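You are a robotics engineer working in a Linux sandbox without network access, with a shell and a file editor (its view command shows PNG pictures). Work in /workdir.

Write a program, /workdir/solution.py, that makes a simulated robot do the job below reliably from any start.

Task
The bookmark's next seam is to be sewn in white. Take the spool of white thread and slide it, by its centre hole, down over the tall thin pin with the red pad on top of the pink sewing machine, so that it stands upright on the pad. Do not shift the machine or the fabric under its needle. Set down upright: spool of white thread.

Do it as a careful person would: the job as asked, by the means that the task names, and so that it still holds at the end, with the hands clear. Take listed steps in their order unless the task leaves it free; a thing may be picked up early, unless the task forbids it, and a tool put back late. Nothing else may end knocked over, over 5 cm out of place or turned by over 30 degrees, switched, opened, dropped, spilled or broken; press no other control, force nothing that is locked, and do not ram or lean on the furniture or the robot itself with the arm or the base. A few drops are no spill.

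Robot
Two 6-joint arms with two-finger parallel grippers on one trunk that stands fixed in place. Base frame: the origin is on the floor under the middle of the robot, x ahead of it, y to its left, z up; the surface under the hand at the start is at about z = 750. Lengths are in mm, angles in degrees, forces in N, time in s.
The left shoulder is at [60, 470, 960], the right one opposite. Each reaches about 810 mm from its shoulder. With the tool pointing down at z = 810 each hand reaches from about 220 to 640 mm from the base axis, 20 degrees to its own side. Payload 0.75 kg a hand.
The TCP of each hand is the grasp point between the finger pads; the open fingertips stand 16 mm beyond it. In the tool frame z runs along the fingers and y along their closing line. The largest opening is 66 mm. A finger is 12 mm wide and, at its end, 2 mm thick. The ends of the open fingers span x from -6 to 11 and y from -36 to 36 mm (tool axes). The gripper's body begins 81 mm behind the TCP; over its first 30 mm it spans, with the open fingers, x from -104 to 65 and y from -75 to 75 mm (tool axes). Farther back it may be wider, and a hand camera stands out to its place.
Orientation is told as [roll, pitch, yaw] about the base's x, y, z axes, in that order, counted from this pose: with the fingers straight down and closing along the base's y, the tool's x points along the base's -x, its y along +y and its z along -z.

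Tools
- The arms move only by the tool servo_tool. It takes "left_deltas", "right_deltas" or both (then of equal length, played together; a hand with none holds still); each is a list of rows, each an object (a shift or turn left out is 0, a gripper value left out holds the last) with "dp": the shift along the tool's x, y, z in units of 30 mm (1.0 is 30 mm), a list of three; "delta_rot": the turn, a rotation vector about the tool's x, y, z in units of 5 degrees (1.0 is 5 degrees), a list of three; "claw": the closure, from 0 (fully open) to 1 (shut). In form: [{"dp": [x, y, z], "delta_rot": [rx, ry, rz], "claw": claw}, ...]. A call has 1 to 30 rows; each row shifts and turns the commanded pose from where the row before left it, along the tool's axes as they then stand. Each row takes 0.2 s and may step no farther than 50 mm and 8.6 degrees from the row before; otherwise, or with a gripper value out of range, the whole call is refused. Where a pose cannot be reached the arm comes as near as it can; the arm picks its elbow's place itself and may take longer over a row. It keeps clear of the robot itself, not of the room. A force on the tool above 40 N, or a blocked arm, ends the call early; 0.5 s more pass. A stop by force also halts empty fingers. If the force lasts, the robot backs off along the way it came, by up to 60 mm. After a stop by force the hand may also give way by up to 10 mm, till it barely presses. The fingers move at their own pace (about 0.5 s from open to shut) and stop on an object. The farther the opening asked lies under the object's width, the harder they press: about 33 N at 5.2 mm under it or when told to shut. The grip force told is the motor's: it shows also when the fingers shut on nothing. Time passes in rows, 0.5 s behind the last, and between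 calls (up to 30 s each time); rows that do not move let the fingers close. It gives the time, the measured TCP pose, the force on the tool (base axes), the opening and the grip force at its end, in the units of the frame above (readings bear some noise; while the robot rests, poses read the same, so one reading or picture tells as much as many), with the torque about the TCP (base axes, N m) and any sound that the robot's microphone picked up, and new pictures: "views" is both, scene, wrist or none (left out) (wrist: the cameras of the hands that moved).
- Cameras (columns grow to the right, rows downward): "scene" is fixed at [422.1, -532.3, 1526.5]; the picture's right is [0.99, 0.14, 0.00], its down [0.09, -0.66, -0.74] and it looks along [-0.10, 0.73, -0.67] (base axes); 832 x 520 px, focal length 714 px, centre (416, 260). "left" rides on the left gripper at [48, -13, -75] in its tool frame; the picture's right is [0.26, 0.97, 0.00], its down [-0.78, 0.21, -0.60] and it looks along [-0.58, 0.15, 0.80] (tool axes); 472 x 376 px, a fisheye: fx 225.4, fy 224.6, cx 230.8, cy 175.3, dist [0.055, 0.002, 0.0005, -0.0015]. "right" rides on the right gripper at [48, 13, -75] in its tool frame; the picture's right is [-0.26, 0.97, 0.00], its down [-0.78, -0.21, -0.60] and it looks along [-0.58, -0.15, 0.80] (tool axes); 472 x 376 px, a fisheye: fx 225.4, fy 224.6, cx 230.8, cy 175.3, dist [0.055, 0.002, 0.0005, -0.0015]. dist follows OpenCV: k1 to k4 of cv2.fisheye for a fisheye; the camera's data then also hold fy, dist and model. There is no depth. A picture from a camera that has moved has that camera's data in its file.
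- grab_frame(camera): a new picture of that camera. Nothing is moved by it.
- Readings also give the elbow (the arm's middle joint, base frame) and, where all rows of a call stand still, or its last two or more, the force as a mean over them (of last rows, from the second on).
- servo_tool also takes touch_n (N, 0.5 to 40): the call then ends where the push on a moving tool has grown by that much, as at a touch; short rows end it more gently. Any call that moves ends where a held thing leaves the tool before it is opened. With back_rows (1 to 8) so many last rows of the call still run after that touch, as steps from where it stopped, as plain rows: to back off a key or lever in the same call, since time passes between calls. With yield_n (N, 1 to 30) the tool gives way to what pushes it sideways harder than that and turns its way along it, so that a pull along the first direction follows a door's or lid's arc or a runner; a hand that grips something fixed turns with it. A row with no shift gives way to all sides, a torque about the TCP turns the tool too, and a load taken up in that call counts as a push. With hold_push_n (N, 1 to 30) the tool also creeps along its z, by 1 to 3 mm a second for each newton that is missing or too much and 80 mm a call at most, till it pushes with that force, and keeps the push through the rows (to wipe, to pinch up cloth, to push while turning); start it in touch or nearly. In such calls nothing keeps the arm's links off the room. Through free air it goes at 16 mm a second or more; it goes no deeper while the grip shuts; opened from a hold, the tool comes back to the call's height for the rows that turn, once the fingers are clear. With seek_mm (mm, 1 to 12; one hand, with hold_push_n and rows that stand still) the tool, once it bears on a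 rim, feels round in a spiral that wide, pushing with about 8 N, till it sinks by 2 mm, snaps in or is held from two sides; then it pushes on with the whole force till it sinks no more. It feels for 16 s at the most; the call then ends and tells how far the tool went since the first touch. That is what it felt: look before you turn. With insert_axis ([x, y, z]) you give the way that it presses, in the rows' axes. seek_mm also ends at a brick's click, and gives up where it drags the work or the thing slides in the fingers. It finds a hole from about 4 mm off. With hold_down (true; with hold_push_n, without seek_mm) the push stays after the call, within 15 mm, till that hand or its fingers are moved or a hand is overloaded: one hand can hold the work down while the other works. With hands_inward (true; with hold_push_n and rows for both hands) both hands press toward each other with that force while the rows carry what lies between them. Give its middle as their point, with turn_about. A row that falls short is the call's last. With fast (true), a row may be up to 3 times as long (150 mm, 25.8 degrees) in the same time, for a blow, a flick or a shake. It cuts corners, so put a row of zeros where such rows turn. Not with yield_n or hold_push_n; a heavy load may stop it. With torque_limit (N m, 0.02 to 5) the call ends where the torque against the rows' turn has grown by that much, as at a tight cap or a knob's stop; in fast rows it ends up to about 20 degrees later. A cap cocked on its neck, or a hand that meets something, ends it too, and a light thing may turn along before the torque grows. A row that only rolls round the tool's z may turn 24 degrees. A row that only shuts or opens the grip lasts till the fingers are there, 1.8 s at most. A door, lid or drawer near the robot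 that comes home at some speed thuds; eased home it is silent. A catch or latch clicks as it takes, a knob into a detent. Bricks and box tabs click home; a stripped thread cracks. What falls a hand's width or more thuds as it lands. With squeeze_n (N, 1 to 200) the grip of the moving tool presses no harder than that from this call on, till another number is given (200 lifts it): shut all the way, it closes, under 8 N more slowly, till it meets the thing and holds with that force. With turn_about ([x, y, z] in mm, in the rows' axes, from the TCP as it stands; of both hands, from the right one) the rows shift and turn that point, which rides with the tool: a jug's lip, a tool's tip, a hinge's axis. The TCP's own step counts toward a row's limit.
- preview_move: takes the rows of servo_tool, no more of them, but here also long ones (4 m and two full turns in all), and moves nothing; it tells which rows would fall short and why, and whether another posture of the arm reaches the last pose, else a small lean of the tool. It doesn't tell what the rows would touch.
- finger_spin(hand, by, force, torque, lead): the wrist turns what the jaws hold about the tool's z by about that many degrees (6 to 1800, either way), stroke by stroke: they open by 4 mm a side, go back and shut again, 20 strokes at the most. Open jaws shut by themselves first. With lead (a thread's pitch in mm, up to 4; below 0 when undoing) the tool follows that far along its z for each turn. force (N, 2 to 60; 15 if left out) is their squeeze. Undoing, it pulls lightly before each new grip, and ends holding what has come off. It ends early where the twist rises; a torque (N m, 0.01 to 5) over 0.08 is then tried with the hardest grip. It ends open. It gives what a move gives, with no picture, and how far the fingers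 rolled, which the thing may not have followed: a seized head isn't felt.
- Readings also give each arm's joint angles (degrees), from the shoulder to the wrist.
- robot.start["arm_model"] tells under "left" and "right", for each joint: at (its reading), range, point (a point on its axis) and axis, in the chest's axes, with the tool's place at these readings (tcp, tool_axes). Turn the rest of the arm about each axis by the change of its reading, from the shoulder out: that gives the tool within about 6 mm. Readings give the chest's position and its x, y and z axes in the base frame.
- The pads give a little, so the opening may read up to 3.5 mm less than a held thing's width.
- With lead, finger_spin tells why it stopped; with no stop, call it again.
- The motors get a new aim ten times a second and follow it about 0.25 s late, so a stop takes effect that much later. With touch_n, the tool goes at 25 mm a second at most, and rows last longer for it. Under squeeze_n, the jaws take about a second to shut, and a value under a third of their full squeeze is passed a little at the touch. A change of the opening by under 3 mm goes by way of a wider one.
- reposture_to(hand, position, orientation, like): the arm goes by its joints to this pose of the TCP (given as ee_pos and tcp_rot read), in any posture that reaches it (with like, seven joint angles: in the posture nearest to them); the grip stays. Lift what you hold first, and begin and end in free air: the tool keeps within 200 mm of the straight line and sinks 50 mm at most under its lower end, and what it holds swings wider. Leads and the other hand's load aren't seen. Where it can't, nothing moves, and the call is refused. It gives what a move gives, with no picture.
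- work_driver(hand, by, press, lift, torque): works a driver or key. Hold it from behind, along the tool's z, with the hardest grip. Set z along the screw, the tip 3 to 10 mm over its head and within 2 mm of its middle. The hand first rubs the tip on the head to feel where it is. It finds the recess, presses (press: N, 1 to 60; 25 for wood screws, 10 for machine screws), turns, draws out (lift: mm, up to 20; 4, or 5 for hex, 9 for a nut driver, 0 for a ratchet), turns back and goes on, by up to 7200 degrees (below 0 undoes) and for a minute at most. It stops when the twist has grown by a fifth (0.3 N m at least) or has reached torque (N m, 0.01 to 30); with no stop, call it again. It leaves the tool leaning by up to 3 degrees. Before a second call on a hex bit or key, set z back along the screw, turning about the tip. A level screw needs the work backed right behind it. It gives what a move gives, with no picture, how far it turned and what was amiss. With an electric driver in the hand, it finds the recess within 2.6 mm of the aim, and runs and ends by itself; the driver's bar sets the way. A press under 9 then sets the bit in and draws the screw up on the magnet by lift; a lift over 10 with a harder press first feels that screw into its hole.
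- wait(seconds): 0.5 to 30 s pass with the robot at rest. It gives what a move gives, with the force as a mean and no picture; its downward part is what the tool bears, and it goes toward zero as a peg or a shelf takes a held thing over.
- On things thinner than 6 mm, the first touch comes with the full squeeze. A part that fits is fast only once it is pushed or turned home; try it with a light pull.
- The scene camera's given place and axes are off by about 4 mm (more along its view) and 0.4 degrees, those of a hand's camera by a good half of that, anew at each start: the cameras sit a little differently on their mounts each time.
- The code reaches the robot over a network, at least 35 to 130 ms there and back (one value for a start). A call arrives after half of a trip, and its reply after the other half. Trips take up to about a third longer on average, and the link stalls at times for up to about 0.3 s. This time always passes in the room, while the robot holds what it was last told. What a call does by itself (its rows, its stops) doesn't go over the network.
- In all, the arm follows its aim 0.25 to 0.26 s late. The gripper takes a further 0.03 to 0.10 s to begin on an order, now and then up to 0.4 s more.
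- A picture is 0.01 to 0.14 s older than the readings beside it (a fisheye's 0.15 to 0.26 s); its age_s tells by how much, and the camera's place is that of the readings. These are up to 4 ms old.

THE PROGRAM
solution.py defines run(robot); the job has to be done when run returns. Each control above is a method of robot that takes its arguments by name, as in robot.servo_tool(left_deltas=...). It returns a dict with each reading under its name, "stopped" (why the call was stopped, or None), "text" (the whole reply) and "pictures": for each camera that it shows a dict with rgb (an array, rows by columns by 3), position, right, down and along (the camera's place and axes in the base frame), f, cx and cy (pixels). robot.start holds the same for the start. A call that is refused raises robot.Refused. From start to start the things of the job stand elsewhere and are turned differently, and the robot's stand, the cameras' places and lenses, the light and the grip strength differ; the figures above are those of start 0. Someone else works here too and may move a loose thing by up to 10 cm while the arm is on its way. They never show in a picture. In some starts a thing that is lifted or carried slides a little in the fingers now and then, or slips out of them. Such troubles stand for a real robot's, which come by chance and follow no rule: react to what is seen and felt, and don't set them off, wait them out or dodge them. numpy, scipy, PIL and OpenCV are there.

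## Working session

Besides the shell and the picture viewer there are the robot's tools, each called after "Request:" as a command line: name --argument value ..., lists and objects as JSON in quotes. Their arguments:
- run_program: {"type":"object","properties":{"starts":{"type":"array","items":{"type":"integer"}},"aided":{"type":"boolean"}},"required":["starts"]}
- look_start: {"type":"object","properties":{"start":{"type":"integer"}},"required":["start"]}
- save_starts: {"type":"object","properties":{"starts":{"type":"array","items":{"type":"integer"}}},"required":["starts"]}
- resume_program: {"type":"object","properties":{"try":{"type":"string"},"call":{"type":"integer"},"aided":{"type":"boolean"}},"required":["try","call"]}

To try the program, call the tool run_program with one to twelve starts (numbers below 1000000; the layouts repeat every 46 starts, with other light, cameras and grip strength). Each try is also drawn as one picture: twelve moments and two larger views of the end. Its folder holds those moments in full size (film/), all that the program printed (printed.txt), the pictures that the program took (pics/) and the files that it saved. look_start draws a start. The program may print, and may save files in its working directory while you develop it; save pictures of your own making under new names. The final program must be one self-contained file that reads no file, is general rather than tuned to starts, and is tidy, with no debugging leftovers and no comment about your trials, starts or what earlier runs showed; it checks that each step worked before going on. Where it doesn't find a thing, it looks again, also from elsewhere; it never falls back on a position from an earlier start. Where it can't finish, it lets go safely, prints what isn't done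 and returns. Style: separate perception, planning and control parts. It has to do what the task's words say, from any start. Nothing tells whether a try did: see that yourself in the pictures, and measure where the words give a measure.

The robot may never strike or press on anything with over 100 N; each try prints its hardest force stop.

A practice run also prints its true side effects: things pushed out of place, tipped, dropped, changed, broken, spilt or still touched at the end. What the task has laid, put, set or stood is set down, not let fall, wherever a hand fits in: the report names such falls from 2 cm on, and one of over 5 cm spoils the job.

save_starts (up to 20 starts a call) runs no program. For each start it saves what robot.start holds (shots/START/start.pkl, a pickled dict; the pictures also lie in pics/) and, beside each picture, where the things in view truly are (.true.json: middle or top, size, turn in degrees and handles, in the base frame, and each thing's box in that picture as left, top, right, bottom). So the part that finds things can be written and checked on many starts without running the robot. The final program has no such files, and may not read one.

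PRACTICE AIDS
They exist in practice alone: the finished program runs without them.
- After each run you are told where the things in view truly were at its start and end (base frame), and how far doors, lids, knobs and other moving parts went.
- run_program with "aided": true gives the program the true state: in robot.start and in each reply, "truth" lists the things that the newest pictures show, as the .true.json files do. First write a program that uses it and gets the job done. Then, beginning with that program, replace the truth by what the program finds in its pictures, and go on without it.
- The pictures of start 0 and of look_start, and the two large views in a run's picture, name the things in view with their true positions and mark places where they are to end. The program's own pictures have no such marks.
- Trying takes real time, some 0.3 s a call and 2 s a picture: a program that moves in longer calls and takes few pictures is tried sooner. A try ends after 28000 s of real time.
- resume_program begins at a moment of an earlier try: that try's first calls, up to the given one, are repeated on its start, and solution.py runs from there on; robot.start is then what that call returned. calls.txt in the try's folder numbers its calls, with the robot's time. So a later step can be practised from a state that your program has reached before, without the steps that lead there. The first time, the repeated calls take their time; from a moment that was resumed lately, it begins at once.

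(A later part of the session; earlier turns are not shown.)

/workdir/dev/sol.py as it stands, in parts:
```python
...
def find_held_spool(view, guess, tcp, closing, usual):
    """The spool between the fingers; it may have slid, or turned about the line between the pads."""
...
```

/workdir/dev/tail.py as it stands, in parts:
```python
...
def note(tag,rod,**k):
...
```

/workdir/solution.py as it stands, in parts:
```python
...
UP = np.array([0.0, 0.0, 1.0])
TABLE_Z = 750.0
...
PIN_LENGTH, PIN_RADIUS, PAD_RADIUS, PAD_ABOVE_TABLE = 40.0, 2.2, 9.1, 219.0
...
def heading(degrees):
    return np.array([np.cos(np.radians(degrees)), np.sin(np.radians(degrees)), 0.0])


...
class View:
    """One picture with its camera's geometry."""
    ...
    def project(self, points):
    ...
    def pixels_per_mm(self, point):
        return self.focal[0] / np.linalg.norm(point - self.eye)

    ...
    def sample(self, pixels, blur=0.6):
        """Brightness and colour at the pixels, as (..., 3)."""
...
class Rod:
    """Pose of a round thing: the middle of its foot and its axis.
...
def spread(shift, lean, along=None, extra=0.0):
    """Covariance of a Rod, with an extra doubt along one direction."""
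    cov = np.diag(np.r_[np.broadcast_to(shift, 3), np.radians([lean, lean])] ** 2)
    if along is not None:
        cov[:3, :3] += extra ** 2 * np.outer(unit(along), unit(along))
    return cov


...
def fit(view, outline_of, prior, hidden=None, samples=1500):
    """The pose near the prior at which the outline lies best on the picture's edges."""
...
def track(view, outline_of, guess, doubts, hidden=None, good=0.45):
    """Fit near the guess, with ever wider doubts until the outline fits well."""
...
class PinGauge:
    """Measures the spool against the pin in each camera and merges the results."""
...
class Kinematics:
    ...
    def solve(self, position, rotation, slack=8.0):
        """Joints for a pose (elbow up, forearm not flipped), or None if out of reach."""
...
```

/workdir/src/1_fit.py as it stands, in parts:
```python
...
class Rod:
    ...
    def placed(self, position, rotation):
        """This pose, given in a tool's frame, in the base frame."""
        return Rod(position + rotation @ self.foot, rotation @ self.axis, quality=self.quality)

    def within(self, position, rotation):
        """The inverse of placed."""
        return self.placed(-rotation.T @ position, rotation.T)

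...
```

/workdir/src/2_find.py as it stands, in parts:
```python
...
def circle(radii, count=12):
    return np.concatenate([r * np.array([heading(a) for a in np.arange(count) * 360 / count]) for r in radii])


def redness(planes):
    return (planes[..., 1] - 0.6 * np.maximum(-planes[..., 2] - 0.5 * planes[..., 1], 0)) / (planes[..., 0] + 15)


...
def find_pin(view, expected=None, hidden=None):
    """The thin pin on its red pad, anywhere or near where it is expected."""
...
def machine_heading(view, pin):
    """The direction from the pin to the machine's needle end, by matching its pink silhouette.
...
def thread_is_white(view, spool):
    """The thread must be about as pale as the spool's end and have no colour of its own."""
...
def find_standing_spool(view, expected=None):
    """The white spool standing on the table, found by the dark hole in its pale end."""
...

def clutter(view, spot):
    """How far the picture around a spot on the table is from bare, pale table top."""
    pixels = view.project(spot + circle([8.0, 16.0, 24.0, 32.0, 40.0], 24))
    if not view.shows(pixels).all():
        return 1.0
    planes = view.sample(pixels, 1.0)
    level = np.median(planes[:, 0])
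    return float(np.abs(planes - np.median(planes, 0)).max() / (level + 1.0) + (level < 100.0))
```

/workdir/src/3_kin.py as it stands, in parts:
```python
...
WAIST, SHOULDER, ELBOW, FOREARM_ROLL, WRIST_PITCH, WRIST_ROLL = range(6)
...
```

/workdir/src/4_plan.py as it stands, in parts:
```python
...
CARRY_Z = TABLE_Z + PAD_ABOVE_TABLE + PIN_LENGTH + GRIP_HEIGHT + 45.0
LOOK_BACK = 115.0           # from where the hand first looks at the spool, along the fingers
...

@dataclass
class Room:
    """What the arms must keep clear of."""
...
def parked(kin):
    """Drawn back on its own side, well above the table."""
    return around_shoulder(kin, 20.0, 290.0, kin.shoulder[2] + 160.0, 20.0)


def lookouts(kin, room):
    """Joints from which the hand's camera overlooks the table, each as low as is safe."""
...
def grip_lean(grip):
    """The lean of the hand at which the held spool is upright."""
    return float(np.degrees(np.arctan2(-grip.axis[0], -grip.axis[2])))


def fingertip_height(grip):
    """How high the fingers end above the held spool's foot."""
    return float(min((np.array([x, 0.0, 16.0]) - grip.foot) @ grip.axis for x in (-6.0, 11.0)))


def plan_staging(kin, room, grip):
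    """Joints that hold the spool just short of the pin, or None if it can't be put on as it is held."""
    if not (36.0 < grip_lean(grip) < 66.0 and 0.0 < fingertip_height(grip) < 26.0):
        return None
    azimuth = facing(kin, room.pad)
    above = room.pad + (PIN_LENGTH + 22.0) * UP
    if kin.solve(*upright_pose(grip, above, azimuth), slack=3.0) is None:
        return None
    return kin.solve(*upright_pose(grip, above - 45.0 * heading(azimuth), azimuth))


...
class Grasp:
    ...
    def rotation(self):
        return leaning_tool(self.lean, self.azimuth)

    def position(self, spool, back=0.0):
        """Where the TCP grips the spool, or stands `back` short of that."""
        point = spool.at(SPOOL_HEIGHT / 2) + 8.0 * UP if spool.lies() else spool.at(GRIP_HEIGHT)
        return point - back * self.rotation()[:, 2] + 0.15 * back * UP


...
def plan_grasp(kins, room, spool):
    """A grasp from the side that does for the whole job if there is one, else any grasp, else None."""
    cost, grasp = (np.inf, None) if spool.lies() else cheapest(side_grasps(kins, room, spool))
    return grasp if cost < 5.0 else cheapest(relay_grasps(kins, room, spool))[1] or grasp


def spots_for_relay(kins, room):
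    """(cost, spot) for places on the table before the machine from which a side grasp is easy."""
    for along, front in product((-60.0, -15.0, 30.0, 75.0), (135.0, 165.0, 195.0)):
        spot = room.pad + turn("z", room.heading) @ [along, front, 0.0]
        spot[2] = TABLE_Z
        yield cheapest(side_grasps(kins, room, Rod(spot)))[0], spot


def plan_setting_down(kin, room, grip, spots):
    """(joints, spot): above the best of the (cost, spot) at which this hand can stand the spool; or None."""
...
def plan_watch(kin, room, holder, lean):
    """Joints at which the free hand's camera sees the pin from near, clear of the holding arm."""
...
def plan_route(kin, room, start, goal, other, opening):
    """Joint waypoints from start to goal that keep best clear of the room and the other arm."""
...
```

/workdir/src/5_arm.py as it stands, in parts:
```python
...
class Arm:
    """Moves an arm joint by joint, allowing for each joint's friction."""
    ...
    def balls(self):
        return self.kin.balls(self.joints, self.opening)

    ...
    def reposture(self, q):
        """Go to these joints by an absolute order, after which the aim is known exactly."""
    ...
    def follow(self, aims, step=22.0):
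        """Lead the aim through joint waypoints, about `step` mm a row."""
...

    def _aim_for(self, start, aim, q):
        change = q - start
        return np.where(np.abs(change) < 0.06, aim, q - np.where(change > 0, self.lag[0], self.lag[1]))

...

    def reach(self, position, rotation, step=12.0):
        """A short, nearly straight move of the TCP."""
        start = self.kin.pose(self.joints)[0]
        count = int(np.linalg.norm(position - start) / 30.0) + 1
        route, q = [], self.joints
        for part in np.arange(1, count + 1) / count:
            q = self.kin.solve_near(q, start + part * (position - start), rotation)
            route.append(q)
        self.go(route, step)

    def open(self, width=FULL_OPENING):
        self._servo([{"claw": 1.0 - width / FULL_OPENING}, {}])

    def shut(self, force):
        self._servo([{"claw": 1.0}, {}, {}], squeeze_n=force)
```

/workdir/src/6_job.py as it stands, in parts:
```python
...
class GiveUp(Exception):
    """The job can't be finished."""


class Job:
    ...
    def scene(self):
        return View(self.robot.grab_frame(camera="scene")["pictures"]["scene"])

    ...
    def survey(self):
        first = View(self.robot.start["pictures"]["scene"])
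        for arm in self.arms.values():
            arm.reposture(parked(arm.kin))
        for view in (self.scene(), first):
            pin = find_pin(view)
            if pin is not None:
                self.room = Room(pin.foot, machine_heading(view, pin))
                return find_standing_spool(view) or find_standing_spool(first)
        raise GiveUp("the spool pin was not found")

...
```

```bash
cd /workdir && python - <<'EOF'
import re
p='src/5_arm.py';s=open(p).read()
old=s[s.index("    def _aim_for("):s.index("    def reach(")]
new='''    def _lag_toward(self, change, otherwise):
        return np.where(np.abs(change) < 0.06, otherwise, np.where(change > 0, self.lag[0], self.lag[1]))

    def go(self, route, step=22.0):
        """Bring the joints' readings through the waypoints, and learn the friction's lag from it."""
        aims, lag = [], self.joints - self.aim
        for before, q in zip([self.joints] + route, route):
            old, lag = lag, self._lag_toward(q - before, lag)
            if np.abs(lag - old).max() > 0.5:
                aims.append(before - lag + 0.15 * (lag - old))      # takes up the slack first
            aims.append(q - lag)
        self.follow(aims, step)
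        moved = self.joints - before
        for j in np.nonzero(np.abs(moved) > 0.35)[0]:
            row = int(moved[j] < 0)
            self.lag[row, j] += 0.6 * np.clip(self.joints[j] - self.aim[j] - self.lag[row, j], -0.6, 0.6)

'''
s=s.replace(old,new)
s=s.replace('''    def open(self, width''','''    def creep(self, point, sideways, drop):
        """A fine step of a point on the tool: down by the shoulder, sideways by the waist and the wrist."""
        aim = self.aim + creeping_step(self.kin, self.joints, point, sideways, drop)
        if drop > 0.0:
            aim[SHOULDER] = max(aim[SHOULDER], self.joints[SHOULDER] - 0.45)
        self.follow([aim])

    def push(self):
        """About how hard (N) the hand bears down while it creeps, from the shoulder's lag."""
        return 10.0 * (self.aim[SHOULDER] - self.joints[SHOULDER] + 0.3)

    def relax(self):
        """Leave every joint where it is, held by its friction alone."""
        self.follow([self.joints - self.lag.mean(0)])

    def open(self, width''')
open(p,'w').write(s)

p='src/4_plan.py';s=open(p).read()
s=s.replace('''@dataclass
class Grasp:''','''def creeping_step(kin, q, point, sideways, drop):
    """The change of joints that lowers a point by the shoulder and steers it by the waist and the wrist."""
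    jacobian = kin.jacobian(q, point)
    change = np.zeros(6)
    change[SHOULDER] = drop / -jacobian[2, SHOULDER]
    steering = [WAIST, WRIST_PITCH]
    change[steering] = np.linalg.solve(jacobian[:2, steering], sideways - jacobian[:2] @ change)
    return change


def axis_for_descent(kin, q, foot, height):
    """The spool's axis at that height over the pin's tip from which creeping down brings it upright."""
    jacobian = kin.jacobian(q, foot)
    motion = jacobian @ creeping_step(kin, q, foot, np.zeros(2), 1.0)
    return Rotation.from_rotvec(motion[3:] / motion[2] * (height + PIN_LENGTH - 8.0), degrees=True).apply(UP)


def shifted_joints(kin, q, foot, offset, wanted):
    """Joints near q that take the held spool from one pose by the pin's tip to another."""
    jacobian = kin.jacobian(q, foot)
    change = np.r_[wanted.foot - offset.foot, np.degrees(np.cross(offset.axis, wanted.axis))[:2], 0.0]
    weighted = jacobian.T * np.array([1.0, 1.0, 1.0, 1.0, 1.0, 0.01])
    return q + np.linalg.solve(weighted @ jacobian + 1e-3 * np.eye(6), weighted @ change)


@dataclass
class Grasp:''')
open(p,'w').write(s)

p='src/2_find.py';s=open(p).read()
s=s.replace('''def clutter(view, spot):''','''def spool_on_pad(view, pad):
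    """Whether the white spool stands where this camera has the pad."""
    spool = fit(view, spool_outline, Rod(pad, cov=spread(1.5, 2.0, pad - view.eye, 2.0)))
    miss = np.linalg.norm(view.project(spool.foot) - view.project(pad)) / view.pixels_per_mm(pad)
    red = np.median(redness(view.sample(view.project(pad + circle([6.0])))))
    note("on pad", spool, spool=spool, view=view, miss=float(miss), red=float(red))  #DBG
    return spool.quality > 0.35 and miss < 6.0 and red < 0.15 and thread_is_white(view, spool)


def clutter(view, spot):''')
open(p,'w').write(s)
EOF
cat > src/6_hold.py <<'EOF'
# ----------------------------------------------------------------------------
# Control: the spool in the hand, and threading it onto the pin
# ----------------------------------------------------------------------------

class Setback(Exception):
    """A step did not work out."""


class Hold:
    """The spool in a hand: its pose in the tool's frame, kept up to date by that hand's camera."""

    def __init__(self, arm, spool):
        self.arm = arm
        self.grip = spool.within(arm.position, arm.rotation)
        self.usual_quality = spool.quality

    def spool(self):
        return self.grip.placed(self.arm.position, self.arm.rotation)

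    def felt(self):
        return 17.0 < self.arm.opening < 31.0

    def look(self):
        """Check the grip; gives the picture."""
        if not self.felt():
            raise Setback("the spool is not in the hand")
        arm, view = self.arm, self.arm.view()
        spool = find_held_spool(view, self.spool(), arm.position, arm.rotation[:, 1], self.usual_quality)
        self.grip = spool.within(arm.position, arm.rotation)
        note("held", spool, spool=spool, view=view, grip=self.grip.foot, lean=grip_lean(self.grip))  #DBG
        return view

    def creep(self, sideways, drop):
        self.arm.creep(self.spool().foot, sideways, drop)

    def lower(self, most, limit):
        """Go straight down by `most`, or until the spool bears with `limit`; whether it bears."""
        start, steered = self.spool().foot, np.zeros(2)
        for _ in range(int(most / 2.0) + 8):
            way = start - self.spool().foot
            note("    lower", None, way=way, push=float(self.arm.push()))  #DBG
            if way[2] > most:
                break
            total = np.clip(steered + 0.4 * way[:2], -2.0, 2.0)
            self.creep(total - steered, 2.5 if self.arm.push() < 2.0 else 1.3)
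            steered = total
            if self.arm.push() > limit:
                return True
        return False

    def release(self):
        """Let go where the spool stands and draw the fingers out."""
        arm = self.arm
        arm.relax()
        arm.open(46.0)
        arm.reach(arm.position - 45.0 * arm.rotation[:, 2] + 8.0 * UP, arm.rotation, step=8.0)


class Threading:
    """Brings the held spool's hole over the pin and slides it down to the pad."""
    HOVER = 20.0        # over the pin's tip, where the spool's lean is set
    TARGETS = [(0.0, 0.0)] * 2 + [radius * heading(angle)[:2] for radius, angle in (
        (2.0, 0), (2.0, 180), (2.0, 90), (2.0, 270), (3.5, 45), (3.5, 225), (3.5, 135), (3.5, 315))]

    def __init__(self, hold, gauge, other_views):
        self.hold, self.arm, self.gauge, self.other_views = hold, hold.arm, gauge, other_views
        self.tip = None     # where the arm's readings have the pin's tip

    def measure(self):
        """The spool's pose from the pin's tip, as the cameras see it."""
        view = self.hold.look()
        offset = self.gauge.measure(view, self.hold.spool(), self.other_views())
        if offset is None:
            raise Setback("the pin is not in sight")
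        self.tip = self.hold.spool().foot - offset.foot
        return offset

    def offset(self):
        """The spool's foot from the pin's tip, by the readings since the last look."""
        return self.hold.spool().foot - self.tip

    def lean_error(self, offset):
        wanted = axis_for_descent(self.arm.kin, self.arm.joints, self.hold.spool().foot, offset.foot[2])
        note("lean error", None, e=np.degrees(offset.axis - wanted)[:2], wanted=np.degrees(wanted[:2]))  #DBG
        return np.degrees(np.linalg.norm(offset.axis - wanted))

    def approach(self):
        """Bring the spool roughly over the pin, at the right lean."""
        kin = self.arm.kin
        for attempt in range(6):
            offset = self.measure()
            if not fits_on_pin(self.hold.grip):
                raise Setback("the spool has slid in the fingers")
            if (np.linalg.norm(offset.foot[:2]) < 6.0 and 10.0 < offset.foot[2] < 28.0
                    and self.lean_error(offset) < 1.5 + 0.3 * attempt):
                return
            foot = self.hold.spool().foot
            wanted = Rod(self.HOVER * UP, axis_for_descent(kin, self.arm.joints, foot, self.HOVER))
            self.arm.go([shifted_joints(kin, self.arm.joints, foot, offset, wanted)], step=8.0)
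        raise Setback("the spool did not come to rest over the pin")

    def steer(self, target, drop):
        self.hold.creep(0.7 * np.clip(target - self.offset()[:2], -3.0, 3.0), drop)
        note("    steer", None, off=self.offset(), push=float(self.arm.push()))  #DBG

    def miss(self, target):
        return np.linalg.norm(self.offset()[:2] - target)

    def close_in(self, target):
        """Come down to just above the tip."""
        for _ in range(25):
            height = self.offset()[2]
            if (height < 7.0 and self.miss(target) < 1.0) or self.arm.push() > 6.0:
                break
            self.steer(target, min(2.5, height - 5.0) if height > 6.0 else 0.0)

    def enter(self, target):
        """Feel for the hole; whether the pin is in it."""
        for _ in range(30):
            height = self.offset()[2]
            if height < -6.0 or self.arm.push() > 6.0:
                break
            self.steer(target, 1.3 if self.miss(target) < 0.9 or abs(height) > 3.0 else 0.0)
        offset = self.measure()
        return offset.foot[2] < -4.0 and np.linalg.norm(offset.foot[:2]) < 5.0

    def slide_down(self):
        """Lower the spool along the pin; whether it has got far enough to be let go."""
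        self.hold.lower(self.offset()[2] + PIN_LENGTH + 4.0, limit=4.5)
        self.hold.look()
        note("down", None, off=self.offset(), push=float(self.arm.push()))  #DBG
        return self.offset()[2] < 16.0 - PIN_LENGTH

    def lift_off(self):
        self.arm.relax()
        self.arm.reach(self.arm.position + max(self.HOVER - self.offset()[2], 0.0) * UP, self.arm.rotation, step=5.0)

    def run(self):
        for target in np.array(self.TARGETS):
            self.approach()
            self.close_in(target)
            if self.lean_error(self.measure()) < 3.5 and self.enter(target) and self.slide_down():
                return
            self.lift_off()
        raise Setback("the pin did not go into the hole")


EOF
cat > src/7_job.py <<'EOF'
# ----------------------------------------------------------------------------
# Control: the job
# ----------------------------------------------------------------------------

SQUEEZE = 30.0
ROUNDS = 12


class GiveUp(Exception):
    """The job can't be finished."""


class Job:
    def __init__(self, robot):
        self.robot = robot
        self.arms = {name: Arm(robot, name) for name in ("left", "right")}
        self.kins = {name: arm.kin for name, arm in self.arms.items()}
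        self.room = None
        self.scene_pin = None       # the pin as the fixed camera has it
        self.hold = None
        self.seated = False

    def scene(self):
        return View(self.robot.grab_frame(camera="scene")["pictures"]["scene"])

    def other(self, arm):
        return next(a for a in self.arms.values() if a is not arm)

    def travel(self, arm, goal):
        if self.room is None:
            arm.go([goal])
        else:
            arm.go(plan_route(arm.kin, self.room, arm.joints, goal, self.other(arm).balls(), arm.opening))

    def park(self, arm):
        if np.abs(arm.joints - parked(arm.kin)).max() > 4.0:
            self.travel(arm, parked(arm.kin))

    def overviews(self):
        """Pictures of the table, from ever more places."""
        yield self.scene()
        for arm in self.arms.values():
            if self.hold is None or self.hold.arm is not arm:
                yield arm.view()
                for q in lookouts(arm.kin, self.room):
                    self.travel(arm, q)
                    yield arm.view()
                    yield self.scene()
                self.park(arm)

    def spot_machine(self, view):
        """Take the machine's place from this picture if it shows the pin."""
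        pin = find_pin(view)
        if pin is None:
            return False
        if self.room is None or np.linalg.norm(pin.foot - self.room.pad) > 8.0:
            self.room = Room(pin.foot, machine_heading(view, pin))
            self.scene_pin = pin if view.dist is None else None
            note("room", pin, pin=pin, view=view, heading=self.room.heading)  #DBG
        return True

    def find_machine(self):
        if not any(self.spot_machine(view) for view in self.overviews()):
            raise GiveUp("the spool pin was not found")

    def find_spool(self):
        for view in self.overviews():
            spool = find_standing_spool(view)
            note("search", spool, spool=spool, view=view)  #DBG
            if spool is not None:
                return spool
        raise GiveUp("the spool of white thread was not found")

    def pick(self, spool):
        """Close in on the spool by sight, grip it and lift it."""
        grasp = plan_grasp(self.kins, self.room, spool)
        note("grasp", spool, grasp=grasp)  #DBG
        if grasp is None:
            raise GiveUp("the spool is out of reach")
        arm = self.arms[grasp.hand]
        self.park(self.other(arm))
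        arm.open(grasp.opening)
        self.travel(arm, arm.kin.solve(grasp.position(spool, LOOK_BACK), grasp.rotation()))
        view = arm.view()
        spool = find_standing_spool(view, spool.foot)
        note("look", spool, spool=spool, view=view)  #DBG
        if spool is None:
            raise Setback("the spool is no longer where it was")
        for back in (70.0, 35.0, 0.0, 0.0, 0.0):
            if np.linalg.norm(grasp.position(spool) - arm.position) < 2.5:
                break
            arm.reach(grasp.position(spool, back), grasp.rotation())
            view = arm.view()
            sight = spool.foot - view.eye
            spool = track(view, spool_outline, spool, [spread(2.0, 2.0, sight, 3.0), spread(5.0, 3.0, sight, 6.0)])
            note("near", spool, spool=spool, view=view, miss=grasp.position(spool) - arm.position)  #DBG
            if spool.quality < 0.35:
                raise Setback("the spool is no longer where it was")
        self.hold = Hold(arm, spool)
        arm.shut(SQUEEZE)
        if not self.hold.felt():
            raise Setback("the grip missed the spool")
        arm.reach(arm.position + 40.0 * UP, arm.rotation)
        self.hold.look()

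    def stand_on_table(self):
        """Set the spool down upright on a free spot from which it can be gripped well."""
        hold, arm = self.hold, self.hold.arm
        self.park(arm)
        hold.look()
        view = self.scene()
        spots = [(cost + 20.0 * clutter(view, spot), spot) for cost, spot in spots_for_relay(self.kins, self.room)]
        above = plan_setting_down(arm.kin, self.room, hold.grip, spots)
        note("relay", None, above=above, spots=[(round(c, 1), s[:2].round()) for c, s in spots])  #DBG
        if above is None:
            raise GiveUp("there is no spot on which to set the spool down")
        self.travel(arm, above[0])
        hold.look()
        if not hold.lower(hold.spool().foot[2] - TABLE_Z + 25.0, limit=5.0):
            raise Setback("the spool did not meet the table")
        self.hold = None
        hold.release()
        self.park(arm)

    def put_on_pin(self, staging):
        hold, arm, watcher = self.hold, self.hold.arm, self.other(self.hold.arm)
        self.travel(arm, staging)
        if find_pin(hold.look(), self.room.pad) is None:
            raise Setback("the pin is not where it was")
        post = plan_watch(watcher.kin, self.room, arm.kin, grip_lean(hold.grip))
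        if post is not None:
            self.travel(watcher, post)
        threading = Threading(hold, PinGauge(self.room.pad, self.scene_pin),
                              lambda: {"watch": watcher.view(), "scene": self.scene()})
        threading.run()
        self.hold = None
        hold.release()
        self.seated = spool_on_pad(arm.view(), threading.tip - PIN_LENGTH * UP)
        self.park(watcher)
        self.park(arm)

    def regroup(self):
        """Draw both arms up and back, with the spool if it is still held."""
        if self.hold is not None and not self.hold.felt():
            self.hold = None
        for arm in sorted(self.arms.values(), key=lambda a: self.hold is not None and a is self.hold.arm):
            if arm.position[2] < CARRY_Z:
                arm.reach(arm.position + 55.0 * UP, arm.rotation, step=8.0)
            self.park(arm)
        if self.hold is not None:
            self.hold.look()

    def advance(self):
        """Do the next step, as things stand."""
        if self.room is None:
            self.find_machine()
        if self.hold is None:
            if self.scene_pin is not None and spool_on_pad(self.scene(), self.scene_pin.foot):
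                self.seated = True
                return
            self.pick(self.find_spool())
        self.spot_machine(self.scene())
        staging = plan_staging(self.hold.arm.kin, self.room, self.hold.grip)
        if staging is None:
            self.stand_on_table()
        else:
            self.put_on_pin(staging)

    def do(self):
        for arm in self.arms.values():
            arm.reposture(parked(arm.kin))
        troubled = False
        for _ in range(ROUNDS):
            try:
                if troubled:
                    self.regroup()
                troubled = False
                if not self.seated:
                    self.advance()
                if self.seated:
                    return
            except (Setback, Stopped) as trouble:
                print("Trying again:", trouble)
                note("SETBACK " + str(trouble), None)  #DBG
                troubled = True
        raise GiveUp("too many attempts failed")

    def let_go(self):
        """After giving up: stand the spool on the table if it is held, and draw the arms back."""
        for _ in range(3):
            try:
                self.regroup()
                if self.hold is not None:
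                    self.stand_on_table()
                return
            except (Setback, Stopped, GiveUp) as trouble:
                print("While letting go:", trouble)


def run(robot):
    job = Job(robot)
    try:
        job.do()
        print("Done: the spool of white thread stands on the pad, over the pin.")
    except GiveUp as reason:
        job.let_go()
        print("Not done: the spool of white thread is not on the pin, as", reason)
EOF
git mv 2>/dev/null; mkdir -p old && mv src/6_job.py old/6_job_old.py
python - <<'EOF'
p='/workdir/src/4_plan.py';s=open(p).read()
s=s.replace('''def plan_staging(kin, room, grip):
    """Joints that hold the spool just short of the pin, or None if it can't be put on as it is held."""
    if not (36.0 < grip_lean(grip) < 66.0 and 0.0 < fingertip_height(grip) < 26.0):
        return None
''','''def fits_on_pin(grip):
    """Whether the spool is held so that the hand stays clear of the pin and the machine."""
    return 36.0 < grip_lean(grip) < 66.0 and 0.0 < fingertip_height(grip) < 26.0


def plan_staging(kin, room, grip):
    """Joints that hold the spool just short of the pin, or None if it can't be put on as it is held."""
    if not fits_on_pin(grip):
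        return None
''')
open(p,'w').write(s)
EOF
cat > build.sh <<'EOF'
#!/bin/bash
# build.sh dev|final
cd /workdir
if [ "$1" = final ]; then cat src/*.py | grep -v '#DBG' > solution.py; else cat src/*.py dev/tail.py > solution.py; fi
python -m pyflakes solution.py 2>/dev/null || python -m py_compile solution.py
EOF
chmod +x build.sh && ./build.sh dev && ls src
```

```text
0_head.py
1_fit.py
2_find.py
2b_gauge.py
3_kin.py
4_plan.py
5_arm.py
6_hold.py
7_job.py
```

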